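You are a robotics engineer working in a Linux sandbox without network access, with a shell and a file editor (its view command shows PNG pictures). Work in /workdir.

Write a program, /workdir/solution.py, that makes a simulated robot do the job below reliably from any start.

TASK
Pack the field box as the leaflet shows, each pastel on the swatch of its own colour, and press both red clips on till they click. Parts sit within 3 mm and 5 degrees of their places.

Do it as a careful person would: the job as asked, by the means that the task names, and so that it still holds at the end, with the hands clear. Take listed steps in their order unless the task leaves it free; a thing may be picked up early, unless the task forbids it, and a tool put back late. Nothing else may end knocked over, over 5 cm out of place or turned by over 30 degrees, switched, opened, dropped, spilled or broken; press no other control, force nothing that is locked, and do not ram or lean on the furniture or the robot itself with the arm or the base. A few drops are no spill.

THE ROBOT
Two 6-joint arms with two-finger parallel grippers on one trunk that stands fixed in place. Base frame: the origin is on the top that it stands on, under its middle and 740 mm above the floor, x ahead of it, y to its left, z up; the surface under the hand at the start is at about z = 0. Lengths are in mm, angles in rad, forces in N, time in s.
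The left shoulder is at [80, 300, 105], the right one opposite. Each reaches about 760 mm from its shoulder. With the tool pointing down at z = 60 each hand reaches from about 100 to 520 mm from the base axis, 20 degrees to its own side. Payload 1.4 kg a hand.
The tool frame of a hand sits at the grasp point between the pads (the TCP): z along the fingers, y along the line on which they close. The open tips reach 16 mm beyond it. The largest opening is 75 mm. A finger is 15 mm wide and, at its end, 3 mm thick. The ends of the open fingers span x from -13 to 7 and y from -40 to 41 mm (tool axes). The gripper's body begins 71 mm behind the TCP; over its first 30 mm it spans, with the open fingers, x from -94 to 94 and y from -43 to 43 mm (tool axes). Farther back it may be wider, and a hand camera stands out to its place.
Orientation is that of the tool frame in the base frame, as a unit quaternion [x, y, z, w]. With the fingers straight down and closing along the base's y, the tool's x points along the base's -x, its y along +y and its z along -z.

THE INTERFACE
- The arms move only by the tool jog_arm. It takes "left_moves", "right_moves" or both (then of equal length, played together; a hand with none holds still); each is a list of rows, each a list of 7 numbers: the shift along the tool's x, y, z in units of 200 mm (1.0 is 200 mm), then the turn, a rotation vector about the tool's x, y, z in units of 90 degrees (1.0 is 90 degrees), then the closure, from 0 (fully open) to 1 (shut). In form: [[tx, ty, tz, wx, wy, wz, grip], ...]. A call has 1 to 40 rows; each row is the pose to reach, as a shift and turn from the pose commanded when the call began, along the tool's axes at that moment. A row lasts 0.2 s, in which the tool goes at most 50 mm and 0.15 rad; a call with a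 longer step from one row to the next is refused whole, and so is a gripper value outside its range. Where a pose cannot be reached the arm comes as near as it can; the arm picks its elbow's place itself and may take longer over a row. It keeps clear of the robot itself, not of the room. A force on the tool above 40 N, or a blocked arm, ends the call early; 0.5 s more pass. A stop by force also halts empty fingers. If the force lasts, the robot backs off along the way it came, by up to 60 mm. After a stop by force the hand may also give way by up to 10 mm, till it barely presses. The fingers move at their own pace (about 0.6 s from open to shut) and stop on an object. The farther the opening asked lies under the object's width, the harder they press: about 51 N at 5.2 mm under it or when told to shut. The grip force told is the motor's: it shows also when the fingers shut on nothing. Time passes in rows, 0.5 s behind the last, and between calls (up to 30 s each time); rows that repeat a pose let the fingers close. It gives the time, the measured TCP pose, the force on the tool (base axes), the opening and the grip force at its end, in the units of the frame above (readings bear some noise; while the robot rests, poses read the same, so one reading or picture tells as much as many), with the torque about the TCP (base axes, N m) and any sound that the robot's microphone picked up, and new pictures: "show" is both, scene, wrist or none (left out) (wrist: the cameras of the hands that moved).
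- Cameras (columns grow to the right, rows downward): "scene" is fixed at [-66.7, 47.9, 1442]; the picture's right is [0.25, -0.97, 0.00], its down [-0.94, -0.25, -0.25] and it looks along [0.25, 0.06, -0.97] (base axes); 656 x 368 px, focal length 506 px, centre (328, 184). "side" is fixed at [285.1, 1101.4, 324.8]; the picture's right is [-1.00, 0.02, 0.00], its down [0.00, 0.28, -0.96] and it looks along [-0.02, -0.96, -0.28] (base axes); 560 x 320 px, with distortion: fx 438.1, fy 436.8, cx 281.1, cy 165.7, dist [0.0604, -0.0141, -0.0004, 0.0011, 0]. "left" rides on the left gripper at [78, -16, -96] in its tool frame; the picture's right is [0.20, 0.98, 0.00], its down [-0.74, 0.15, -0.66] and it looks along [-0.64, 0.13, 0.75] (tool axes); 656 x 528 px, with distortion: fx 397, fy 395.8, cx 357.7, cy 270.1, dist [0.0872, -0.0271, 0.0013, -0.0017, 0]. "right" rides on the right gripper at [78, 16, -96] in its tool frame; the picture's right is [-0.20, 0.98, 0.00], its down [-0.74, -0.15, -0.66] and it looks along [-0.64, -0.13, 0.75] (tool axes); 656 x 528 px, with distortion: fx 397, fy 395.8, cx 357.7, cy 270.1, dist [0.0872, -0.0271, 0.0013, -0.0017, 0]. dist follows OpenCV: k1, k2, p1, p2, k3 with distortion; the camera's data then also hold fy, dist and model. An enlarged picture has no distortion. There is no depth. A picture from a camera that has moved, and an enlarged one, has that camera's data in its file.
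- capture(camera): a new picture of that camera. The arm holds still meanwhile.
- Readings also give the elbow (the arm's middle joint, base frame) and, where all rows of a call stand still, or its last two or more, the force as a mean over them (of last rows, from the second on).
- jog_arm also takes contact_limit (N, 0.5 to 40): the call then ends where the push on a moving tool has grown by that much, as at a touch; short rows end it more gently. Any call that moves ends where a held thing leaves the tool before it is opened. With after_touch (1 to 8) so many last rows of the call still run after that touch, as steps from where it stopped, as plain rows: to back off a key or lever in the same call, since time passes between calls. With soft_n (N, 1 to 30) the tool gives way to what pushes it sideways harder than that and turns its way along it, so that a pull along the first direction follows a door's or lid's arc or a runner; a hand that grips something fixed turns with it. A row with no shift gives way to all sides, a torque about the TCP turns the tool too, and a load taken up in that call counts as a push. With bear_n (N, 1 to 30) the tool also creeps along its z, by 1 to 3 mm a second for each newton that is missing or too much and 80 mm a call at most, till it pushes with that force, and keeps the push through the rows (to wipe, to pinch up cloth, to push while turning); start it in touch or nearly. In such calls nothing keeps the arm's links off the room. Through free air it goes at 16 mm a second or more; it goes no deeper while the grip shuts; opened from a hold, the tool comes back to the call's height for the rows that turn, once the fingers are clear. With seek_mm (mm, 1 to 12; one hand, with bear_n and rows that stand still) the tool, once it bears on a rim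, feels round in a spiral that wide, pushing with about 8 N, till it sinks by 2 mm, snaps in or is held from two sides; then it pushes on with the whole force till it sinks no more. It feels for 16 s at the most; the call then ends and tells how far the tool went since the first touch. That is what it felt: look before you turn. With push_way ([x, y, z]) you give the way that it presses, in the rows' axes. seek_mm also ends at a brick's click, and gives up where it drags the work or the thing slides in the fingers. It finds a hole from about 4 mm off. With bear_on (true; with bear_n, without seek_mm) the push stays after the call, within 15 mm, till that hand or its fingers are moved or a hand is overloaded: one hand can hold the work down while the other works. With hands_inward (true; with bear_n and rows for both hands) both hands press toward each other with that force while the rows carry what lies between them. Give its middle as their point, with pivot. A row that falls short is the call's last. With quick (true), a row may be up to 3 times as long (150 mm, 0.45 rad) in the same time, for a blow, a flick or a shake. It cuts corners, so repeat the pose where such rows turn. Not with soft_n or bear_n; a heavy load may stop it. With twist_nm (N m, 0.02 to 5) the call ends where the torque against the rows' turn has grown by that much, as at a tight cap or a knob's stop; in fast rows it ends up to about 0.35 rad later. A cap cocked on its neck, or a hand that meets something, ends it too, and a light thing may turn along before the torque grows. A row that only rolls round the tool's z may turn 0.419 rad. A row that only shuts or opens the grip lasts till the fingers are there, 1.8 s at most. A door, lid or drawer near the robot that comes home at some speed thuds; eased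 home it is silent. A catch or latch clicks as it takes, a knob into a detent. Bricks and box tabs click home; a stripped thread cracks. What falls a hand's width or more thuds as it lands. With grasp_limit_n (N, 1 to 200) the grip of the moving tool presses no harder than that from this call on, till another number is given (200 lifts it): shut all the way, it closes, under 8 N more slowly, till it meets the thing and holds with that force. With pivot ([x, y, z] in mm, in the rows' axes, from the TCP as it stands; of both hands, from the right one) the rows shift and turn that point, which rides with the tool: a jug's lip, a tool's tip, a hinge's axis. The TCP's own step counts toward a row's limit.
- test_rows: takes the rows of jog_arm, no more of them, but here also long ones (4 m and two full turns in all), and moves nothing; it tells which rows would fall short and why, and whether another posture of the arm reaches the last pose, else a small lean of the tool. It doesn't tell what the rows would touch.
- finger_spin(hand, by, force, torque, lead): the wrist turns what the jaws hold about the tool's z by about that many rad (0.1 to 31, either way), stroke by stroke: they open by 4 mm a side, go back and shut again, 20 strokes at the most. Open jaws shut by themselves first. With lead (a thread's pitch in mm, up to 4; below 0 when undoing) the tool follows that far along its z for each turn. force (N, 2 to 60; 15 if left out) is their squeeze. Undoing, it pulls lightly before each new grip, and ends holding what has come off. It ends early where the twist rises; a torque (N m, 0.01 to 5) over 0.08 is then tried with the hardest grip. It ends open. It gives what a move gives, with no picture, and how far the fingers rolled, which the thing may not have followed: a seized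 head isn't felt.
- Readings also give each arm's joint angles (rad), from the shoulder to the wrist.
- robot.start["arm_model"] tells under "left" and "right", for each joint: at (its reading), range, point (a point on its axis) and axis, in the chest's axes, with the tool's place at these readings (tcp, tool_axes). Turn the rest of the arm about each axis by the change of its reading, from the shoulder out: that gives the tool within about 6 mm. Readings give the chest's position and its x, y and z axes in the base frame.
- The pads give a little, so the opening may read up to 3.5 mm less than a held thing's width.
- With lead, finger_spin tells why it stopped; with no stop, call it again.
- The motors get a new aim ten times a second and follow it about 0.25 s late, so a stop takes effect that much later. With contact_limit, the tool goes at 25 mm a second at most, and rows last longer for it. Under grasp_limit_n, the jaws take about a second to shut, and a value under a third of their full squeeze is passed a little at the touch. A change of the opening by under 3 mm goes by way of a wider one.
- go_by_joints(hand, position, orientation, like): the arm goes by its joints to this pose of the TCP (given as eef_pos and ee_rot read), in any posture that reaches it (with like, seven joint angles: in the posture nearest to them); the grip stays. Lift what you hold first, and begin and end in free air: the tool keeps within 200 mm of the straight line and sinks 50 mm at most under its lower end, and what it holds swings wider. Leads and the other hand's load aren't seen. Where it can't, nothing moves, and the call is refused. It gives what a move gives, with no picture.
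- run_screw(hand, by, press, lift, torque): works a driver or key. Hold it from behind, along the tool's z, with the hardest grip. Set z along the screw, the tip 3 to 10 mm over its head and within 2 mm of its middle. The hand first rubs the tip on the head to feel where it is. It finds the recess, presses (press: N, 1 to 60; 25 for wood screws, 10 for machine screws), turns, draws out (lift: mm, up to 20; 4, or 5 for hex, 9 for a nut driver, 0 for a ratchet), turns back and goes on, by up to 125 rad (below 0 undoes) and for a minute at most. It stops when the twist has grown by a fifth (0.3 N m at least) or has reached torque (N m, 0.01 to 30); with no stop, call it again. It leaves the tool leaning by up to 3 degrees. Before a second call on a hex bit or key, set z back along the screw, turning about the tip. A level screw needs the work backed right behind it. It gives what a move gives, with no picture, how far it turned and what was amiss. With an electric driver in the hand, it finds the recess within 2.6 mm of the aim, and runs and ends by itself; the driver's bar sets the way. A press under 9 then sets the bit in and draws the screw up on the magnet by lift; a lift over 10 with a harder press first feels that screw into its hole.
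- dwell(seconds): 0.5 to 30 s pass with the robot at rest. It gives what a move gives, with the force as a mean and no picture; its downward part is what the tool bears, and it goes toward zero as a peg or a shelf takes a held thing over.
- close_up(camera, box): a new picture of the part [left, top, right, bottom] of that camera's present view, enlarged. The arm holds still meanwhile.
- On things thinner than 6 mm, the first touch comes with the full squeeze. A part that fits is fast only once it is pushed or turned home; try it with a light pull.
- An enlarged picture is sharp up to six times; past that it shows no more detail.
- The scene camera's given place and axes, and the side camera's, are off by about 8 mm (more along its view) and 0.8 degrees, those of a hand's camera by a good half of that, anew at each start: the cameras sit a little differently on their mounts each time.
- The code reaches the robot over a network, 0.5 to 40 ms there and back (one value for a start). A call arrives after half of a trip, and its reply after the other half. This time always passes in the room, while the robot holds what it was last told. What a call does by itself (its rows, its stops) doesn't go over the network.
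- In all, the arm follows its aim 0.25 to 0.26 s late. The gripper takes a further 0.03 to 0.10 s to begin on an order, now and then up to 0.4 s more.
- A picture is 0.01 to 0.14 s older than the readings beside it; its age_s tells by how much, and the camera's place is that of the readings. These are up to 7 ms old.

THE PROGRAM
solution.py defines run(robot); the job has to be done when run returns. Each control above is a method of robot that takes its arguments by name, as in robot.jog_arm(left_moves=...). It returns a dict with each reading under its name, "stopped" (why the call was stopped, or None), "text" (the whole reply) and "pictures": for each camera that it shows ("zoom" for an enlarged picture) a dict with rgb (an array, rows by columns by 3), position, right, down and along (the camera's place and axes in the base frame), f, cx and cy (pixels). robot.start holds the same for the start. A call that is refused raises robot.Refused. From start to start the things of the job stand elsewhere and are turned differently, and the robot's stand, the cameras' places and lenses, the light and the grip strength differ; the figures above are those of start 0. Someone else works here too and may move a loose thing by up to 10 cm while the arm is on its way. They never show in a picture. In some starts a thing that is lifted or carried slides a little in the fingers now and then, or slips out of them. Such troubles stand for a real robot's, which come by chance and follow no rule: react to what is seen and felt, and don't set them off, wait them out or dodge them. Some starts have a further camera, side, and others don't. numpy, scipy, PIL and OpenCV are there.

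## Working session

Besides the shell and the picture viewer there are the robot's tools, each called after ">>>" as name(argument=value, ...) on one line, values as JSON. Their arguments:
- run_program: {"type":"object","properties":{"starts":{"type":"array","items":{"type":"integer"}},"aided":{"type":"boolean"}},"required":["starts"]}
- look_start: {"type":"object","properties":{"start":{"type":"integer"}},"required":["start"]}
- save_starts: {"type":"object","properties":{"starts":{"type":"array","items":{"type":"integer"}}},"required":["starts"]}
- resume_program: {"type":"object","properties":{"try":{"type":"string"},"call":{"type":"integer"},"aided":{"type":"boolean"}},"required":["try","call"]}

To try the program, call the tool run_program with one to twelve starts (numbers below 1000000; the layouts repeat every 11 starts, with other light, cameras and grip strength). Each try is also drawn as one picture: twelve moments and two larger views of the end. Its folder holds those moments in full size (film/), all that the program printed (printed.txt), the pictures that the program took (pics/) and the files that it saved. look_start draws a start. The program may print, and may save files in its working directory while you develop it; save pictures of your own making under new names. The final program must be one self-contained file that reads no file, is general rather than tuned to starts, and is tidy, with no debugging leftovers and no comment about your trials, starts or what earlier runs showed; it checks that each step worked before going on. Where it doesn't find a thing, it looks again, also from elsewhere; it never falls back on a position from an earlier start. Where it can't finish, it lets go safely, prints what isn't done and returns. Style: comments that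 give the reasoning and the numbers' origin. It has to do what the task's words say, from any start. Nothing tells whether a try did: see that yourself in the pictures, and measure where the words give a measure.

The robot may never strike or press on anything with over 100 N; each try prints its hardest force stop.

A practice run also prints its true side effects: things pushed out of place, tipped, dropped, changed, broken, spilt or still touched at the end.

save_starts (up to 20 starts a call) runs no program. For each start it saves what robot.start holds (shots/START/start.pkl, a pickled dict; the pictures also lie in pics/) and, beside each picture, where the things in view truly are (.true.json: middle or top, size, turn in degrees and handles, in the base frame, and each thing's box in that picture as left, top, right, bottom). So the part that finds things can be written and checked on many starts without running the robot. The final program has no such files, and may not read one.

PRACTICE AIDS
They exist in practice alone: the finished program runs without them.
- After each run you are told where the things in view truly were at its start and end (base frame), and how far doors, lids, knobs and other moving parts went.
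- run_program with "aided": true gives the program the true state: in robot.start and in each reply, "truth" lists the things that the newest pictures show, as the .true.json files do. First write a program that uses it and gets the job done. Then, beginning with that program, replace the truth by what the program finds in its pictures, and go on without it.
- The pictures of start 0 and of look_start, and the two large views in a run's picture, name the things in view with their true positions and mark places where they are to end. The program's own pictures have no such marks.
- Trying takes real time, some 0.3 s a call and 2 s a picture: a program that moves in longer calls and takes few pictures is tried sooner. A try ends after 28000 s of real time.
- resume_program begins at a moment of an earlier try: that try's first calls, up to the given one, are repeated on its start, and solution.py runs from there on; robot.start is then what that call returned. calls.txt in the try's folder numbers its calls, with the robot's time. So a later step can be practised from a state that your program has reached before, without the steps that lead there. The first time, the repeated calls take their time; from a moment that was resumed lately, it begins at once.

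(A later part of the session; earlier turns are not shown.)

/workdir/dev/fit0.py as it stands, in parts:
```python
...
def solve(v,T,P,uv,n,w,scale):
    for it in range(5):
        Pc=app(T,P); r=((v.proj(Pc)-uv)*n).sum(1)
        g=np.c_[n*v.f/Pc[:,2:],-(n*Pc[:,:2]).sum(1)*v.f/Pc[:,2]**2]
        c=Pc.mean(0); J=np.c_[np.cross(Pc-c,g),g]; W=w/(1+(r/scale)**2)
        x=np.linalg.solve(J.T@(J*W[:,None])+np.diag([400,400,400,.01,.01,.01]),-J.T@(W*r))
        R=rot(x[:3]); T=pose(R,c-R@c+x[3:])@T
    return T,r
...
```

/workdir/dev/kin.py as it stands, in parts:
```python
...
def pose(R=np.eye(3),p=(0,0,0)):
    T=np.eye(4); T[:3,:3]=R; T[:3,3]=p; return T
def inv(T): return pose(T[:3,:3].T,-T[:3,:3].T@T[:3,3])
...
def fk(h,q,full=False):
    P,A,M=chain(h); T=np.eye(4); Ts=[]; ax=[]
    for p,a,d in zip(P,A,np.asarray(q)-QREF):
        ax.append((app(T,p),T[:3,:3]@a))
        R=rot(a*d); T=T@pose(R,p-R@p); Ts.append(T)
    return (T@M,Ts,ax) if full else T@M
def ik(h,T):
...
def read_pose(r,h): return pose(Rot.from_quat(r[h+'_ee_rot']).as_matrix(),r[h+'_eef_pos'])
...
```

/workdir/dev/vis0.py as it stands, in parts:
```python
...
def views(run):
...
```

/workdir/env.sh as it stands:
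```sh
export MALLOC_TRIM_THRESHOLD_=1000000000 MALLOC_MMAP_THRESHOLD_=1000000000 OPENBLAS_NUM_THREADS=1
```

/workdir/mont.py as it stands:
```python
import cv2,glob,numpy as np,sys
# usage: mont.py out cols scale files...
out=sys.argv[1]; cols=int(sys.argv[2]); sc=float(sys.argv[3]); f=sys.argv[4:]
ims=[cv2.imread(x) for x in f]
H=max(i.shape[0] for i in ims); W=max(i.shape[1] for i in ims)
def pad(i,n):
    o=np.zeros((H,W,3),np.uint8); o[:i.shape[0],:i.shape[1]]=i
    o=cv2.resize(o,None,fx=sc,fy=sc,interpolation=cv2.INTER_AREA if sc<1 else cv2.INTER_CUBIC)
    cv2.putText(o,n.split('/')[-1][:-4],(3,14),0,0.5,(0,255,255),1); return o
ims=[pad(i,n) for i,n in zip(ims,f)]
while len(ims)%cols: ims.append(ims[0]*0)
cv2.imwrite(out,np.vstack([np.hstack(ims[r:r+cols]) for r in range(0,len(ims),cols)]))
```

```bash
cd /workdir; cat dev/vis0.py; cat dev/fit0.py; cat dev/e5.py
```

```text
from kin import *
import pickle
np.set_printoptions(precision=2,suppress=True,linewidth=170)
class View:
    def __init__(s,c):
        s.f=c['f']; s.K=np.array([[c['f'],0,c['cx']-.5],[0,c.get('fy',c['f']),c['cy']-.5],[0,0,1.]])
        s.raw=c['rgb']; s.h,s.w=s.raw.shape[:2]; s.ok=np.ones((s.h,s.w),np.uint8)
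        if 'dist' in c:
            m=cv2.initUndistortRectifyMap(s.K,np.array(c['dist'],float),None,s.K,(s.w,s.h),cv2.CV_32FC1)
            s.raw=cv2.remap(s.raw,*m,cv2.INTER_CUBIC,borderMode=cv2.BORDER_REPLICATE); s.ok=cv2.remap(s.ok,*m,cv2.INTER_NEAREST)
        s.img=cv2.GaussianBlur(s.raw.astype(np.float32),(0,0),0.7)
        U,_,V=np.linalg.svd(np.c_[c['right'],c['down'],c['along']]); s.T=pose(U@V,c['position'])
    def proj(s,P):
        z=np.maximum(P[...,2:],1); return P[...,:2]/z*s.K[[0,1],[0,1]]+s.K[:2,2]
    def ray(s,uv):
        uv=np.asarray(uv,float); return np.concatenate([(uv-s.K[:2,2])/s.K[[0,1],[0,1]],np.ones(uv.shape[:-1]+(1,))],-1)
def cub(x0,x1,y0,y1,z0,z1,m,r=0.): return (min(x0,x1),min(y0,y1),z0,max(x0,x1),max(y0,y1),z1,m,r)
def cast(lo,hi,o,d):
    d=np.where(abs(d)<1e-9,1e-9,d); q=(1/d).T
    T=np.full(len(d),np.inf); K=np.zeros(len(d),int); A=np.zeros(len(d),int)
    for k,(l,h) in enumerate(zip(lo-o,hi-o)):
        a=l[:,None]*q; b=h[:,None]*q; n=np.minimum(a,b); t0=n.max(0); t1=np.maximum(a,b).min(0)
        m=np.nonzero((t0<=t1)&(t1>0)&(t0<T))[0]
        T[m]=t0[m]; K[m]=k; A[m]=n[:,m].argmax(0)
    return T,K,A
def draw(v,T,C,img=None,sc=2,col=(0,255,255)):
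    "visible edges of cuboids C at T (object->camera)"
    if img is None: img=cv2.resize(v.raw[...,::-1],None,fx=sc,fy=sc,interpolation=cv2.INTER_CUBIC)
    lo=np.array([c[:3] for c in C],float); hi=np.array([c[3:6] for c in C],float); o=inv(T)[:3,3]; P=[]
    for l,h in zip(lo,hi):
        for k in range(3):
            t=np.arange(l[k],h[k]+.01,1.0)
            for a in (l,h):
                for b in (l,h):
                    p=np.zeros((len(t),3)); p[:,k]=t; p[:,(k+1)%3]=a[(k+1)%3]; p[:,(k+2)%3]=b[(k+2)%3]; P.append(p)
    P=np.vstack(P); uv=v.proj(app(T,P)); m=(uv>0).all(1)&(uv[:,0]<v.w-1)&(uv[:,1]<v.h-1); P=P[m]; uv=uv[m]
    t,_,_=cast(lo+.02,hi-.02,o,P-o)
    for u in (uv[t>0.9999]+.5)*sc-.5: cv2.circle(img,(int(round(u[0])),int(round(u[1]))),0,col,-1)
    return img
def views(run):
    L=pickle.load(open(run+'/log.pkl','rb')); out=[]
    last=None
    for e in L:
        if 'left_eef_pos' in e['r']: last=e['r']
        for k,c in e['r'].get('pictures',{}).items():
            v=View(c); v.name=k; v.e=e; v.r=last; out.append(v)
    return out
from vis0 import *
from scipy.optimize import least_squares
COL=dict(wall=(112,78,62),foam=(88,92,102),paper=(175,168,135),board=(205,185,135),brass=(190,150,50),div=(220,205,160),mat=(95,125,108),rail=(195,160,110),
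 cover=(205,185,135),knob=(115,78,60),black=(35,35,35),clip=(160,45,45),finger=(55,55,55))
SIDE=0.6
def edge_pts(C,ids,o):
    B=np.array([c[:6] for c in C],float); r=np.array([c[7] for c in C],float)
    c,k,si,sj,t=ids; c=c.astype(int); k=k.astype(int); n=np.arange(len(c)); i=(k+1)%3; j=(k+2)%3
    mid=(B[c,:3]+B[c,3:])/2; h=(B[c,3:]-B[c,:3])/2-r[c,None]
    S=np.zeros((len(c),3)); S[n,i]=si; S[n,j]=sj; D=np.zeros((len(c),3)); D[n,k]=1
    P=mid+h*(S+D*t[:,None]); v=o-P
    fi=v[n,i]*si>r[c]; fj=v[n,j]*sj>r[c]
    N=np.cross(D,v); N/=np.linalg.norm(N,axis=1,keepdims=True)
    # outward: away from the face that is seen
    ref=np.zeros_like(S); ref[n,j]=np.where(fi,sj,0); ref[n,i]=np.where(fi,0,si)
    N*=np.sign((N*ref).sum(1))[:,None]
    P=P+r[c,None]*np.where((fi&fj)[:,None],S/np.sqrt(2),N)
    return P,D,N,fi|fj,fi&fj
def samples(C,v,T,step=4.,use=None,gap=1.6):
    ids=[]
    for ci,c in enumerate(C):
        if use is not None and not use(c): continue
        for k in range(3):
            L=c[3+k]-c[k]; n=int((L-2)/step)
            if n<1: continue
            t=((np.arange(n)+.5)/n*2-1)*(L-2)/L
            for si in (-1,1):
                for sj in (-1,1): ids.append(np.c_[np.full((n,4),(ci,k,si,sj)),t])
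    ids=np.vstack(ids).T; o=inv(T)[:3,3]
    P,D,N,vis,crease=edge_pts(C,ids,o)
    Pc=app(T,P); uv=v.proj(Pc)
    m=vis&(Pc[:,2]>20)&(uv>4).all(1)&(uv[:,0]<v.w-5)&(uv[:,1]<v.h-5)
    m[m]=v.ok[uv[m,1].round().astype(int),uv[m,0].round().astype(int)]>0
    ids,P,D,N,crease,Pc,uv=ids[:,m],P[m],D[m],N[m],crease[m],Pc[m],uv[m]
    lo=np.array([c[:3] for c in C],float); hi=np.array([c[3:6] for c in C],float)
    rr=np.array([c[7] for c in C])[ids[0].astype(int)]
    px=Pc[:,2]/v.f
    t,k,ax=cast(lo,hi,o,P-N*(0.3*px)[:,None]-o)
    m=(k==ids[0])&np.isfinite(t)
    ids,P,D,N,crease,Pc,uv,px,rr=ids[:,m],P[m],D[m],N[m],crease[m],Pc[m],uv[m],px[m],rr[m]
    col=np.array([COL[c[6]] for c in C],float); mat=np.array([list(COL).index(c[6]) for c in C])
    out=[]
    for s in (-1,1):
        t,k,ax=cast(lo,hi,o,P+s*N*(gap*px+0.42*rr*(s>0))[:,None]-o)
        out.append((col[k]*np.where(ax==2,1,SIDE)[:,None],np.where(np.isfinite(t),mat[k],-1),k))
    e=v.proj(app(T,P+D*.1))-uv; e/=np.linalg.norm(e,axis=1,keepdims=True); n=np.c_[-e[:,1],e[:,0]]
    n*=np.sign(((v.proj(app(T,P+N*.1))-uv)*n).sum(1))[:,None]
    d=out[1][0]-out[0][0]; mag=np.linalg.norm(d,axis=1)
    m=(mag>25)&((out[0][1]!=out[1][1])|(out[0][1]==4))&(out[1][1]>=0)&(out[0][1]>=0)
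    return dict(ids=ids[:,m],P=P[m],uv=uv[m],n=n[m],d=d[m]/mag[m,None],mag=mag[m],ma=out[0][1][m],mb=out[1][1][m])
def response(v,S,L,ds=.5):
    t=np.arange(-L-1,L+1.01,ds); e=np.c_[-S['n'][:,1],S['n'][:,0]]
    G=S['uv'][:,None]+t[None,:,None]*S['n'][:,None]
    I=sum(cv2.remap(v.img,(G+a*e[:,None]).astype(np.float32),None,cv2.INTER_LINEAR,borderMode=cv2.BORDER_REPLICATE) for a in (-1.5,0,1.5))/3
    ok=cv2.remap(v.ok,G.astype(np.float32),None,cv2.INTER_NEAREST)
    k=int(round(1/ds)); dI=I[:,2*k:]-I[:,:-2*k]
    r=(dI*S['d'][:,None]).sum(2)*ok[:,k:-k]
    return t[k:-k],np.maximum(r,0)/S['mag'][:,None]
def match(v,S,L,sig=None):
    t,r=response(v,S,L); sig=sig or L/1.5
    pk=np.zeros_like(r,bool); pk[:,1:-1]=(r[:,1:-1]>=r[:,:-2])&(r[:,1:-1]>r[:,2:])
    sc=np.minimum(r,.5)*pk*np.exp(-.5*(t/sig)**2); k=np.clip(sc.argmax(1),1,len(t)-2); i=np.arange(len(k))
    a,b,c=r[i,k-1],r[i,k],r[i,k+1]
    off=t[k]+(t[1]-t[0])*np.clip((a-c)/(2*(a-2*b+c)-1e-9),-1,1)
    w=(sc[i,k]>0)*np.clip((b-.08)/.2,0,1)*np.clip(b*S['mag']/25,0,1)
    return off,w
def solve(v,T,P,uv,n,w,scale):
    for it in range(5):
        Pc=app(T,P); r=((v.proj(Pc)-uv)*n).sum(1)
        g=np.c_[n*v.f/Pc[:,2:],-(n*Pc[:,:2]).sum(1)*v.f/Pc[:,2]**2]
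        c=Pc.mean(0); J=np.c_[np.cross(Pc-c,g),g]; W=w/(1+(r/scale)**2)
        x=np.linalg.solve(J.T@(J*W[:,None])+np.diag([400,400,400,.01,.01,.01]),-J.T@(W*r))
        R=rot(x[:3]); T=pose(R,c-R@c+x[3:])@T
    return T,r
def refine(v,T,C,Ls=(12,8,5,3,2),**kw):
    for L in Ls:
        S=samples(C,v,T,**kw); off,w=match(v,S,L)
        S['hit']=S['uv']+off[:,None]*S['n']; S['w']=w
        T,r=solve(v,T,S['P'],S['hit'],S['n'],w,L/4); S['r']=r
    return T,S
BOX=dict(W=84,zb=6,zt=40,xe=136,yw=80,yl=76,zl=40,zf=16,zp=6.5,pitch=92,slot=3,fs=3.5,px=29.5,py=9.5,row=32,g0=13.5,g1=16.5,gy=88,gz0=15,gz1=40,rw=.5,rf=.5)
def box_model(p):
    p=type('P',(),p); C=[cub(-144,144,-p.W,p.W,0,p.zb,'wall',p.rw)]
    for s in (-1,1):
        C+=[cub(s*p.xe,s*144,-p.W,p.W,p.zb,p.zt,'wall',p.rw),cub(-p.xe,p.xe,s*p.yw,s*p.W,p.zb,p.zt,'wall',p.rw)]
        for x in (-p.pitch/2,p.pitch/2):
            for u in (-1,1): C.append(cub(x+u*p.g0,x+u*p.g1,s*p.W,s*p.gy,p.gz0,p.gz1,'brass',.3))
    for b in (-1,0,1):
        x=b*p.pitch
        def span(sl): return (-p.xe if b<0 else x-p.pitch/2+sl),(p.xe if b>0 else x+p.pitch/2-sl)
        for s in (-1,1): C.append(cub(*span(p.slot),s*p.yl,s*p.yw,p.zb,p.zl,'wall',p.rw))
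        a,c=span(p.fs)
        C+=[cub(a,x-p.px,-p.yl,p.yl,p.zb,p.zf,'foam',p.rf),cub(x+p.px,c,-p.yl,p.yl,p.zb,p.zf,'foam',p.rf)]
        ys=[-p.yl]+[(k-1.5)*p.row+s*p.py for k in range(4) for s in (-1,1)]+[p.yl]
        for k in range(5): C.append(cub(x-p.px,x+p.px,ys[2*k],ys[2*k+1],p.zb,p.zf,'foam',p.rf))
        C.append(cub(x-p.px-1,x+p.px+1,-70,70,p.zb-1,p.zp,'paper'))
    return C
BOARD=cub(-400,400,-100,215,-8,0,'board')
TBOX=pose(rot([0,0,-np.pi/2]),(297,200,8))
def finger_mask(v):
    m=np.zeros((v.h,v.w),np.uint8)
    cv2.fillPoly(m,[np.array([(255,192),(268,196),(262,270),(205,528),(0,528),(0,420),(200,258)]),np.array([(485,230),(497,235),(550,315),(656,400),(656,528),(455,528),(462,270)]),np.array([(0,460),(656,460),(656,528),(0,528)])],1)
    v.ok&=1-m
def swatch_init(v,T,p=BOX):
    ref={(-1,0):(200,130,165),(-1,1):(175,35,48),(-1,2):(200,115,45),(-1,3):(195,175,40),(0,0):(100,55,140),(0,1):(45,78,175),(0,2):(35,130,140),(0,3):(55,135,55)}
    I=v.img/ (np.linalg.norm(v.img,axis=2,keepdims=True)+1e-6); d=[]
    for (b,k),c in ref.items():
        m=((I@(np.array(c)/np.linalg.norm(c))>np.cos(.09))&(v.ok>0)).astype(np.uint8)
        n,l,st,ce=cv2.connectedComponentsWithStats(cv2.morphologyEx(m,cv2.MORPH_CLOSE,np.ones((5,5))))
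        u=v.proj(app(T,[b*p['pitch'],(k-1.5)*p['row'],p['zp']]))
        c=[ce[i]-u for i in range(1,n) if st[i,4]>150 and np.linalg.norm(ce[i]-u)<70]
        if c: d.append(min(c,key=np.linalg.norm))
    if not d: return T
    d=np.median(d,0); return pose(rot([-d[1]/v.f*.8,d[0]/v.f*.8,0]))@T
def goq(g,h,q1,**kw):
    q0=ik(h,g.cmd[h]); n=int(np.ceil(abs(q1-q0).max()/.09))
    return g.go(h,[fk(h,q0+(q1-q0)*k/n) for k in range(1,n+1)],step=49,**kw)
def run(robot):
    g=Rig(robot); g.rec('start',robot.start)
    for h,az in (('left',2.3),('right',0.9)):
        g.sync(h,tool((370,300*SG[h],130)))
        g.grip[h]=.75
        goq(g,h,np.array([-az,.2,1.15,1.5,np.pi/2,0]),hold=1,show='wrist',tag='park')
    c=robot.start['pictures']['scene']
    P=np.array([(x,y,20) for x in range(10,720,20) for y in range(-300,760,20) if x<560 or -260<y<60],float)-c['position']
    uv=np.c_[P@c['right'],P@c['down']]/(P@c['along'])[:,None]*c['f']+[c['cx'],c['cy']]
    uv=uv[(uv>0).all(1)&(uv<[656,368]).all(1)]
    z=np.median(P@c['along'])/c['f']/1.25; size=np.array([656,368])/z
    lo,hi=uv.min(0),uv.max(0); n=np.ceil((hi-lo)/(size-6)).astype(int); k=0
    for i in range(n[0]):
        for j in range(n[1]):
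            a=np.clip(lo+(hi-lo)*(np.array([i,j])+.5)/n-size/2,0,[656,368]-size)
            if ((uv>a)&(uv<a+size)).all(1).any(): g.zoom('scene',[int(x) for x in (*a,*(a+size))],tag='tile'); k+=1
    g.rec('scene',robot.capture(camera='scene'))
    print(k,round(z,2)); g.save()
```

View /workdir/start0/pics/000_scene.png

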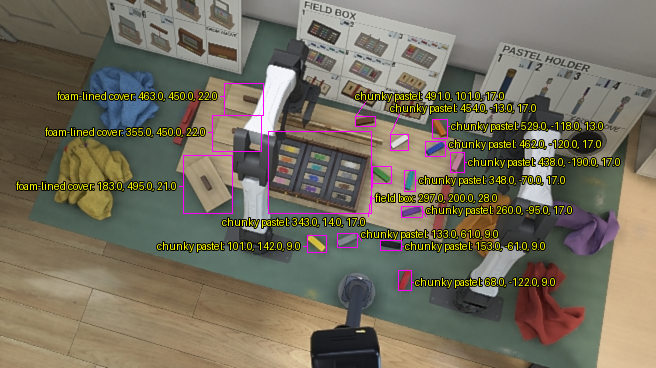

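```bash
cd /workdir; ls runs/009_start12 runs/009_start12/pics runs/008_start0/pics; cat dev/ba.py; cat shots/1/pics/*scene*.true.json | head -c 2500
```

```text
runs/008_start0/pics:
000_left.json
000_left.png
000_right.json
000_right.png
000_scene.json
000_scene.png
000_side.json
000_side.png
002_left.json
002_left.png
003_zoom.json
003_zoom.png
004_zoom.json
004_zoom.png
005_left.json
005_left.png
007_zoom.json
007_zoom.png
008_zoom.json
008_zoom.png
009_left.json
009_left.png
010_zoom.json
010_zoom.png
011_zoom.json
011_zoom.png
012_left.json
012_left.png
014_left.json
014_left.png
015_left.json
015_left.png
016_left.json
016_left.png
017_left.json
017_left.png
019_left.json
019_left.png
020_left.json
020_left.png

runs/009_start12:
calls.txt
film
film.png
log.pkl
pics
printed.txt
solution.py

runs/009_start12/pics:
000_left.json
000_left.png
000_right.json
000_right.png
000_scene.json
000_scene.png
000_side.json
000_side.png
002_left.json
002_left.png
005_right.json
005_right.png
006_zoom.json
006_zoom.png
007_zoom.json
007_zoom.png
008_zoom.json
008_zoom.png
009_zoom.json
009_zoom.png
010_scene.json
010_scene.png
from fit0 import *
def groups(run):
    G=[]
    for v in views(run):
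        if v.name=='zoom':
            p=G[-1][0]; H=v.K@np.linalg.inv(p.K); v.ok=cv2.warpPerspective(p.ok,H,(v.w,v.h),flags=cv2.INTER_NEAREST); G[-1].append(v)
        else: finger_mask(v); G.append([v])
    return G
def ba(G,Ts,p,names,model,Ls,use,extra=[],fixpose=False,step=3):
  for L in Ls:
    C=model(p)+extra; SS=[]
    for i,(g,T) in enumerate(zip(G,Ts)):
      for v in g:
        z=v.f/g[0].f
        try: S=samples(C,v,T,use=use,step=step/z**.7)
        except ValueError: continue
        if len(S['P'])<3: continue
        off,w=match(v,S,L*z**.7); S['hit']=S['uv']+off[:,None]*S['n']; S['w']=w/z; SS.append((i,v,S,z))
    for it in range(4):
        C=model(p)+extra; Cs=[model({**p,k:p[k]+.01})+extra for k in names]
        n=len(names); H=np.zeros((n+6*len(G),)*2); b=np.zeros(len(H)); rs=[]; c=np.array([0,0,150.])
        for i,v,S,z in SS:
            T=Ts[i]; o=inv(T)[:3,3]; P=edge_pts(C,S['ids'],o)[0]; Pc=app(T,P); nn=S['n']
            r=((v.proj(Pc)-S['hit'])*nn).sum(1); g=np.c_[nn*v.f/Pc[:,2:],-(nn*Pc[:,:2]).sum(1)*v.f/Pc[:,2]**2]
            J=np.c_[np.array([(((edge_pts(C2,S['ids'],o)[0]-P)@T[:3,:3].T)*g).sum(1)/.01 for C2 in Cs]).reshape(n,len(P)).T,np.cross(Pc-c,g),g]
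            W=S['w']/(1+(r/(L*z**.7/5))**2); ix=np.r_[np.arange(n),n+6*i+np.arange(6)]
            H[np.ix_(ix,ix)]+=J.T@(J*W[:,None]); b[ix]-=J.T@(W*r); rs.append(r[S['w']*z>.5]/z)
        x=np.linalg.solve(H+np.diag([1]*n+list(np.array([100,100,100,.01,.01,.01])*(1e12 if fixpose else 1))*len(G)),b)
        for k,d in zip(names,x): p[k]+=d
        for i in range(len(G)):
            d=x[n+6*i:n+6*i+6]; R=rot(d[:3]); Ts[i]=pose(R,c-R@c+d[3:])@Ts[i]
    if L==Ls[-1]: print(L,np.median(abs(np.concatenate(rs))).round(3),{k:round(float(p[k]),1) for k in names})
def box2(p):
    p=type('P',(),p); C=[cub(-144,144,-p.W,p.W,p.z0,p.zb,'wall',.3)]
    for s in (-1,1):
        C+=[cub(s*p.xe,s*144,-p.W,p.W,p.zb,p.zt-p.cz,'wall',.3),cub(s*(p.xe+p.cw),s*144,-p.W,p.W,p.zb,p.zt,'wall',.3),cub(-p.xe-1,p.xe+1,s*(p.yw),s*p.W,p.zb,p.zt,'wall',.3)]
        for x in (-p.pitch/2,p.pitch/2):
            for u in (-1,1):
                C.append(cub(x+u*p.g0,x+u*p.g1,s*p.W,s*p.gy,p.gz0,p.gz1-3,'brass',.2)); C.append(cub(x+u*p.g2,x+u*p.g1,s*p.W,s*p.gy,p.gz0,p.gz1,'brass',.2))
    for b in (-1,0,1):
        x=b*p.pitch
        def span(sl): return (-p.xe if b<0 else x-p.pitch/2+sl),(p.xe if b>0 else x+p.pitch/2-sl)
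        for s in (-1,1): C+=[cub(*span(p.slot),s*p.yl,s*p.yw,p.zb,p.zt-p.cz,'wall',.3),cub(*span(p.slot+p.cw),s*(p.yl+p.cw),s*p.yw,p.zb,p.zt,'wall',.3)]
        a,c=span(p.fs)
        for e,z in ((0,p.zf-p.fz),(p.fw,p.zf)):
            C+=[cub(a,x-p.px-e,-p.yl,p.yl,p.zb,z,'foam',.2),cub(x+p.px+e,c,-p.yl,p.yl,p.zb,z,'foam',.2)]
            ys=[-p.yl]+[(k-1.5)*p.row+s*(p.py+e) for k in range(4) for s in (-1,1)]+[p.yl]
            for k in range(5): C.append(cub(x-p.px-e,x+p.px+e,ys[2*k],ys[2*k+1],p.zb,z,'foam',.2))
        C.append(cub(x-p.px-1,x+p.px+1,-70,70,p.zb-1,p.zp-.1,'foam'))
        for k in range(4): C.append(cub(x-p.qx,x+p.qx,(k-1.5)*p.row-p.qy,(k-1.5)*p.row+p.qy,p.zb-1,p.zp,'paper'))
    return C
def kinfit(V,Tc,h='left',show=True):
    Q=[ik(h,read_pose(v.r,h)) for v in V]; X0=inv(read_pose(V[0].r,h))@V[0].T
    def pred(x,q):
        T,Ts,ax=fk(h,q,True)
        com=[app(Ts[1],[80,300,240]),app(Ts[2],[200,300,410]),app(Ts[3],[325,300,380]),app(Ts[5],[305,300,290])]; ms=[1.5,1.0,.45,1.1]
        tau=np.array([sum(m*np.cross(c-p,[0,0,-9.81e-3])@a for k,(m,c) in enumerate(zip(ms,com)) if (1,2,3,5)[k]>=j) for j,(p,a) in enumerate(ax)])
        return fk(h,q+x[:6]+x[12:18]*tau)@X0@pose(rot(x[6:9]),x[9:12]*200),tau
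    def res(x,prior=True):
        r=[]
        for q,T in zip(Q,Tc):
            P=pred(x,q)[0]; r.append(np.r_[app(T,[0,0,170])-app(P,[0,0,170]),np.degrees(rotvec(T[:3,:3]@P[:3,:3].T))*3])
        return np.r_[np.ravel(r),x[:6]/.05,x[6:9]/.008,x[9:12]/.025,x[12:]/.01] if prior else np.array(r)/[1,1,1,3,3,3]
    x=least_squares(res,np.zeros(18)).x
    if show:
        print('off',np.degrees(x[:6]),'cam',np.degrees(x[6:9]),x[9:12]*200,'compl deg/Nm',np.degrees(x[12:]))
        print(np.c_[res(x,False),[pred(x,q)[1] for q in Q]])
    return lambda v:pred(x,ik(h,read_pose(v.r,h)))[0]

def rack(p):
    p=type('P',(),p); C=[cub(p.bx0,p.bx1,p.by0,p.by1,p.bz-8,p.bz,'board',.3),cub(-900,900,-400,900,p.bz-9,p.bz-8,'mat')]
    for s in (-1,1):
        C.append(cub(-p.rx,p.rx,p.y+s*p.r0,p.y+s*p.r1,p.bz,p.rz,'rail',.5))
        C.append(cub(s*p.d0,s*p.d1,p.y-p.dt,p.y+p.dt,p.bz,p.dz,'div',.4))
    for y in (58,166):
        x=-250+p.cx; y+=p.cy
        C+=[cub(x-p.cl,x+p.cl,y-p.cw,y+p.cw,p.cz0,p.cz1,'cover',.4),cub(x-p.cl+p.ci,x+p.cl-p.ci,y-p.cw+p.ci,y+p.cw-p.ci,p.bz,p.cz0,'black',.4),cub(x-p.kl,x+p.kl,y-p.kw,y+p.kw,p.cz1,p.kz,'knob',1.5)]
    return C
{"time_s": 0.0, "things": [{"name": "field box", "centre": [297.0, 200.0, 28.0], "size": [288.0, 176.0, 40.0], "yaw": -90.0, "tilt": 0, "foot_top_z": [8.0, 48.0], "box": [288, 149, 392, 221]}, {"name": "chunky pastel", "centre": [116.0, 53.0, 9.0], "size": [56.0, 17.0, 17.0], "yaw": 161.0, "tilt": 0, "foot_top_z": [0.0, 17.0], "box": [394, 229, 403, 250]}, {"name": "chunky pastel", "centre": [655.0, -69.0, 9.0], "size": [56.0, 17.0, 17.0], "yaw": -120.0, "tilt": 0, "foot_top_z": [0.0, 17.0], "box": [393, 66, 411, 78]}, {"name": "chunky pastel", "centre": [313.0, -8.0, 17.0], "size": [56.0, 17.0, 17.0], "yaw": -93.0, "tilt": 0, "foot_top_z":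 [8.0, 25.0], "box": [396, 167, 416, 176]}, {"name": "chunky pastel", "centre": [494.0, 24.0, 17.0], "size": [56.0, 17.0, 17.0], "yaw": 133.0, "tilt": 0, "foot_top_z": [8.0, 25.0], "box": [376, 110, 391, 128]}, {"name": "chunky pastel", "centre": [475.0, 120.0, 17.0], "size": [56.0, 17.0, 17.0], "yaw": 69.0, "tilt": 0, "foot_top_z": [8.0, 25.0], "box": [344, 124, 363, 134]}, {"name": "chunky pastel", "centre": [369.0, 22.0, 17.0], "size": [56.0, 17.0, 17.0], "yaw": -6.0, "tilt": 0, "foot_top_z": [8.0, 25.0], "box": [388, 146, 396, 165]}, {"name": "chunky pastel", "centre": [168.0, -40.0, 9.0], "size": [56.0, 17.0, 17.0], "yaw": -97.0, "tilt": 0, "foot_top_z": [0.0, 17.0], "box": [416, 213, 437, 221]}, {"name": "chunky pastel", "centre": [177.0, 167.0, 9.0], "size": [56.0, 17.0, 17.0], "yaw": 105.0, "tilt": 0, "foot_top_z": [0.0, 17.0], "box": [345, 218, 365, 232]}, {"name": "chunky pastel", "centre": [266.0, -1.0, 17.0], "size": [56.0, 17.0, 17.0], "yaw": 64.0, "tilt": 0, "foot_top_z": [8.0, 25.0], "box": [396, 180, 417, 192]}, {"name": "chunky pastel", "centre": [239.0, -77.0, 17.0], "size": [56.0, 17.0, 17.0], "yaw": -81.0, "tilt": 0, "foot_top_z": [8.0, 25.0], "box": [424, 185, 445, 197]}, {"name": "chunky pastel", "centre": [576.0, -61.0, 9.0], "size": [56.0, 17.0, 17.0], "yaw": -17.0, "tilt": 0, "foot_top_z": [0.0, 17.0], "box": [400, 85, 408, 103]}, {"name": "chunky pastel", "centre": [194.0, -145.0, 16.0], "size": [56.0, 17.0, 17.0], "yaw": -146.0, "tilt": 17, "foot_top_z": [0.0, 32.0], "box": [452, 193, 470, 211]}, {"name": "foam-lined cover", "centre": [177.0, 455.0, 20.0], "size": [84.0, 148.0, 28.0], "yaw": -131.0, "tilt": 5, "foot_top_z": [0.0, 41.0], "box": [226, 210, 281, 269]}, {"name": "foam-lined cover", "centre": [355.0, 450.0, 22.0], "size": [84.0, 148.0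, 28.0], "yaw": 0.0, "tilt": 0, "foot_top_z": [8.
```

```bash
cd /workdir; python3 mont.py v/a.png 2 1.0 runs/009_start12/pics/006_zoom.png runs/009_start12/pics/007_zoom.png runs/009_start12/pics/008_zoom.png runs/009_start12/pics/009_zoom.png; python3 mont.py v/b.png 2 1.0 runs/008_start0/pics/012_left.png runs/008_start0/pics/014_left.png runs/008_start0/pics/015_left.png runs/008_start0/pics/016_left.png runs/008_start0/pics/017_left.png runs/008_start0/pics/019_left.png
```

```text
(no output)
```

View /workdir/v/a.png

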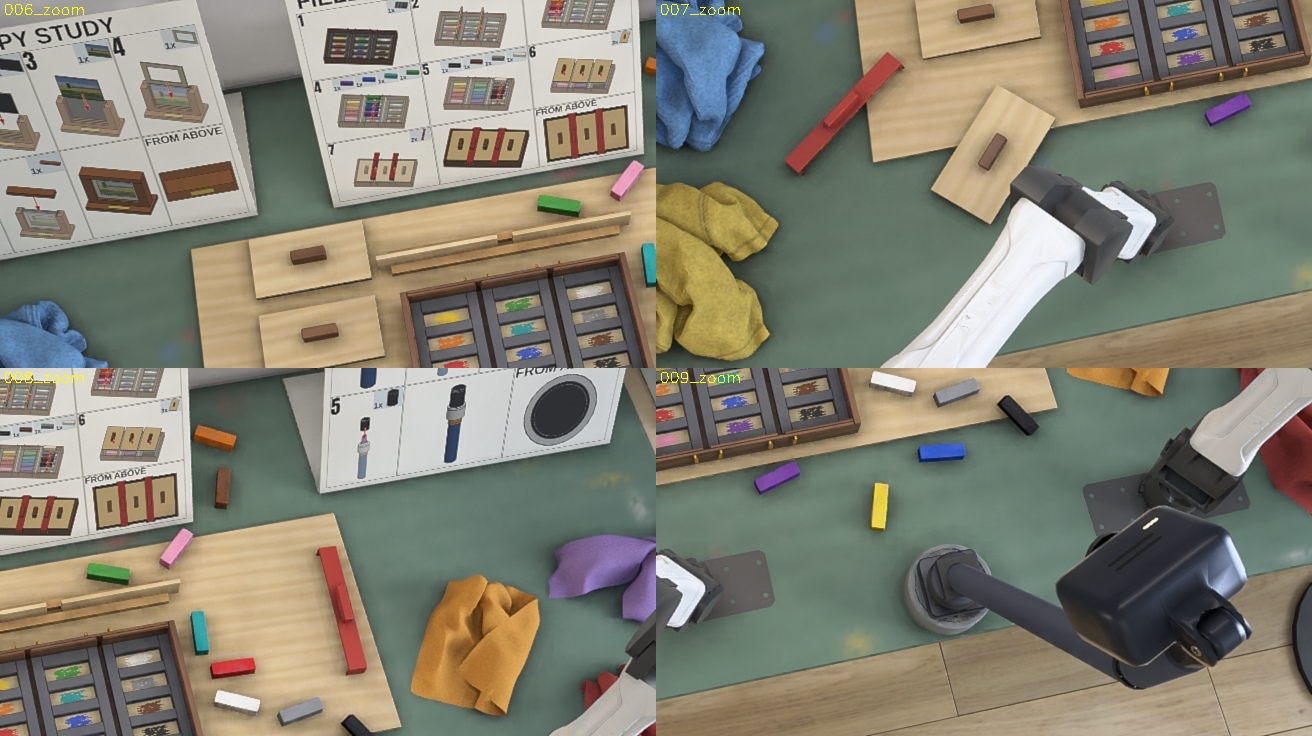

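View /workdir/v/b.png

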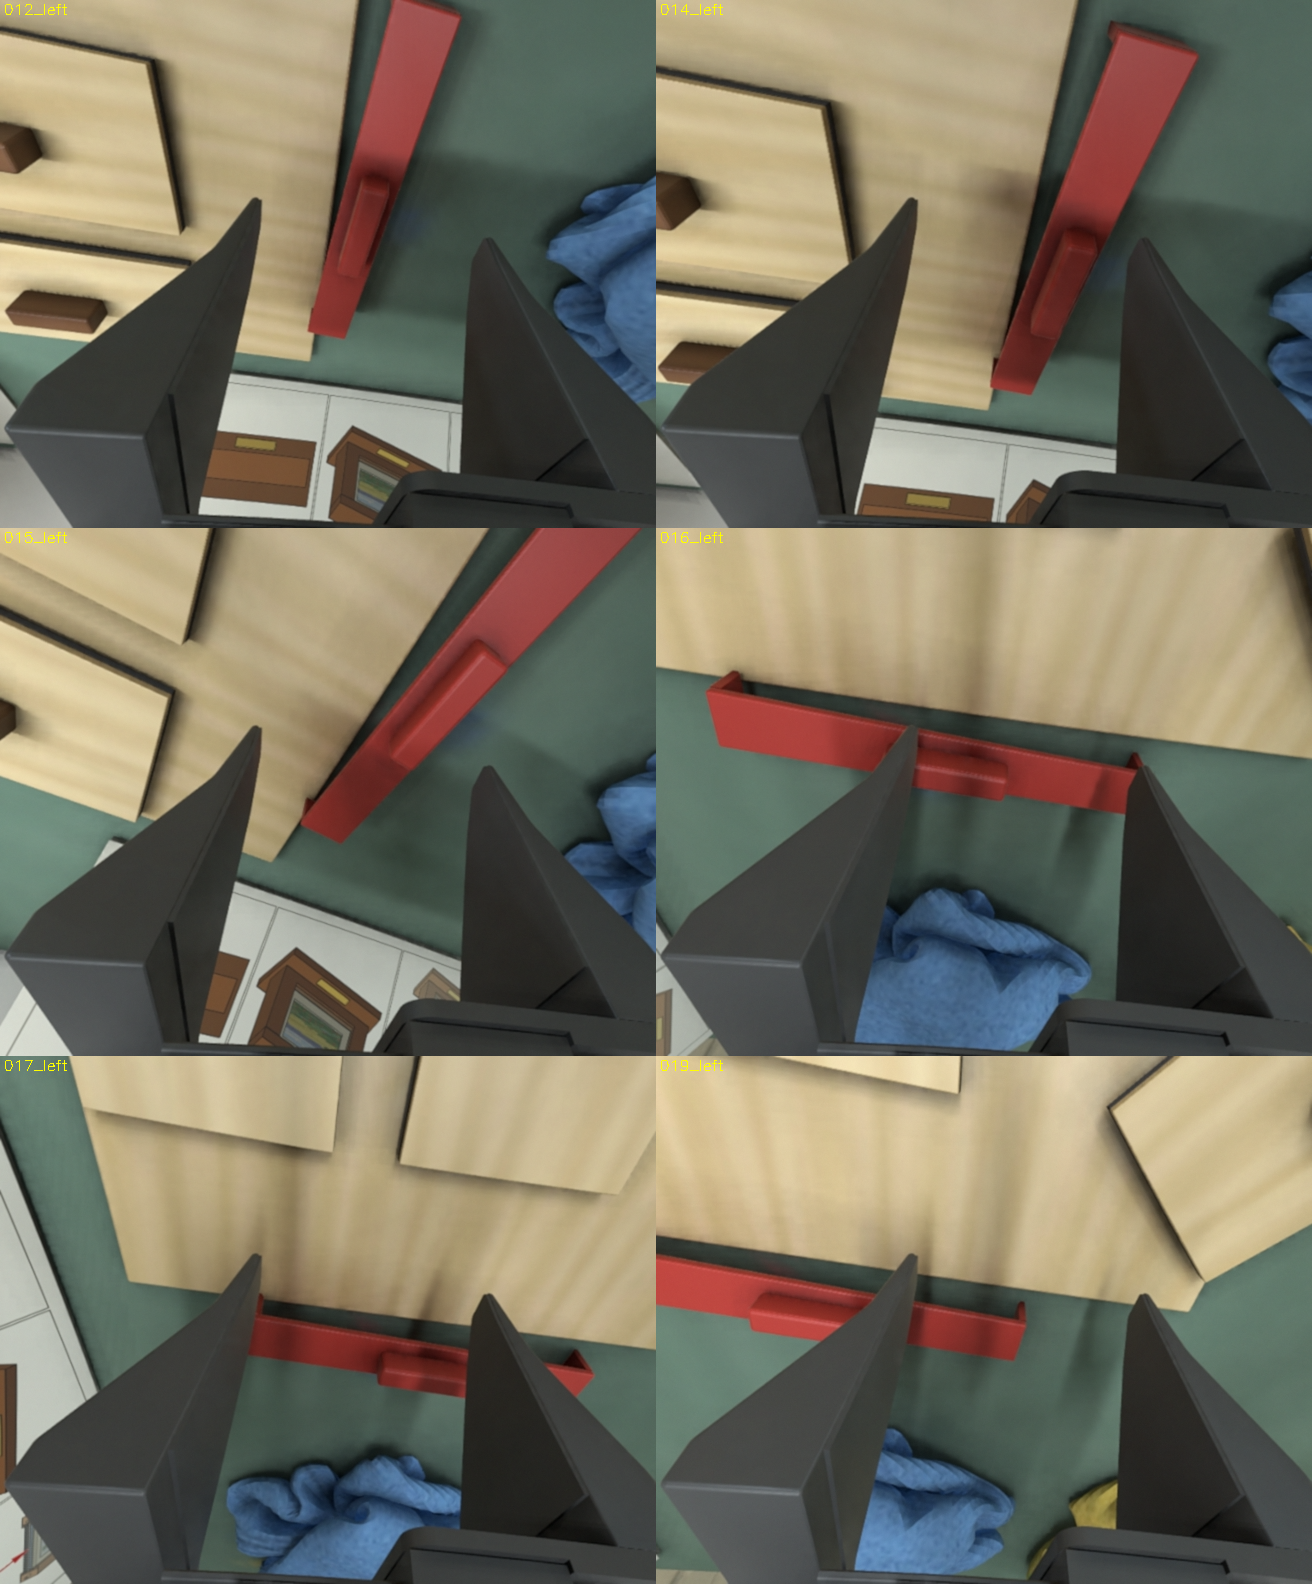

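```bash
cd /workdir; df -h . | tail -1; free -g | head -2; . ./env.sh; cat > dev/t11.py <<'E'
import sys; sys.path.insert(0,'dev')
from ba import *
V=[v for v in views('runs/008_start0') if v.name=='left' and v.e['tag']!='start']
V=V[-7:]
dq=np.radians([-0.8,1.1,-1.8,1.2,-2.5,-3.6])
X=inv(read_pose(V[0].r,'left'))@V[0].T; X=pose(np.eye(3),(0,-5.2,2.5))@X
Tc=[fk('left',ik('left',read_pose(v.r,'left'))+dq)@X for v in V]
def tri(obs):
    A=np.zeros((3,3)); b=np.zeros(3)
    for i,uv in obs:
        d=Tc[i][:3,:3]@V[i].ray(uv); d/=np.linalg.norm(d); M=np.eye(3)-np.outer(d,d); A+=M; b+=M@Tc[i][:3,3]
    return np.linalg.solve(A,b)
a=tri([(1,(1118-656,27)),(0,(392,0))]); 
p1=tri([(0,(308,330)),(1,(991-656,386)),(2,(302,822-528)),(3,(707-656,690-528))])
p2=tri([(0,(345,338)),(1,(1031-656,394)),(2,(339,843-528)),(3,(720-656,745-528))])
p3=tri([(1,(1197-656,55)),(4,(592,1375-1056)),(0,(461,15))][::2]); print(p1,p2,p3,a)
pickle.dump((Tc,),open('v/Tc8.pkl','wb'))
for i,uv in ((1,(1118-656,27)),(1,(1197-656,55)),(1,(991-656,386)),(1,(1031-656,394))):
    d=Tc[i][:3,:3]@V[i].ray(uv); print(Tc[i][:3,3]+d*(20-Tc[i][2,3])/d[2])
E
python3 dev/t11.py; ls runs/006_start0/pics | grep png | tr '\n' ' '
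```

```text
/dev/vda        252G  1.8G   80G   3% /
               total        used        free      shared  buff/cache   available
Mem:               3           0           3           0           0           3
[451.36 603.24  24.27] [453.66 626.95  25.22] [271.27 640.68  26.38] [269.93 617.45  24.12]
[269.98 618.33  20.  ]
[273.14 643.08  20.  ]
[461.05 604.36  20.  ]
[464.36 629.25  20.  ]
000_left.png 000_right.png 000_scene.png 000_side.png 002_left.png 003_zoom.png 004_zoom.png 005_left.png 006_zoom.png 007_left.png 009_zoom.png 011_left.png 012_zoom.png 013_left.png 015_zoom.png 016_left.png 017_zoom.png 018_left.png 019_zoom.png 020_zoom.png 021_left.png 023_zoom.png 024_left.png 025_zoom.png 026_left.png 028_zoom.png 029_zoom.png 030_left.png 031_zoom.png 
```

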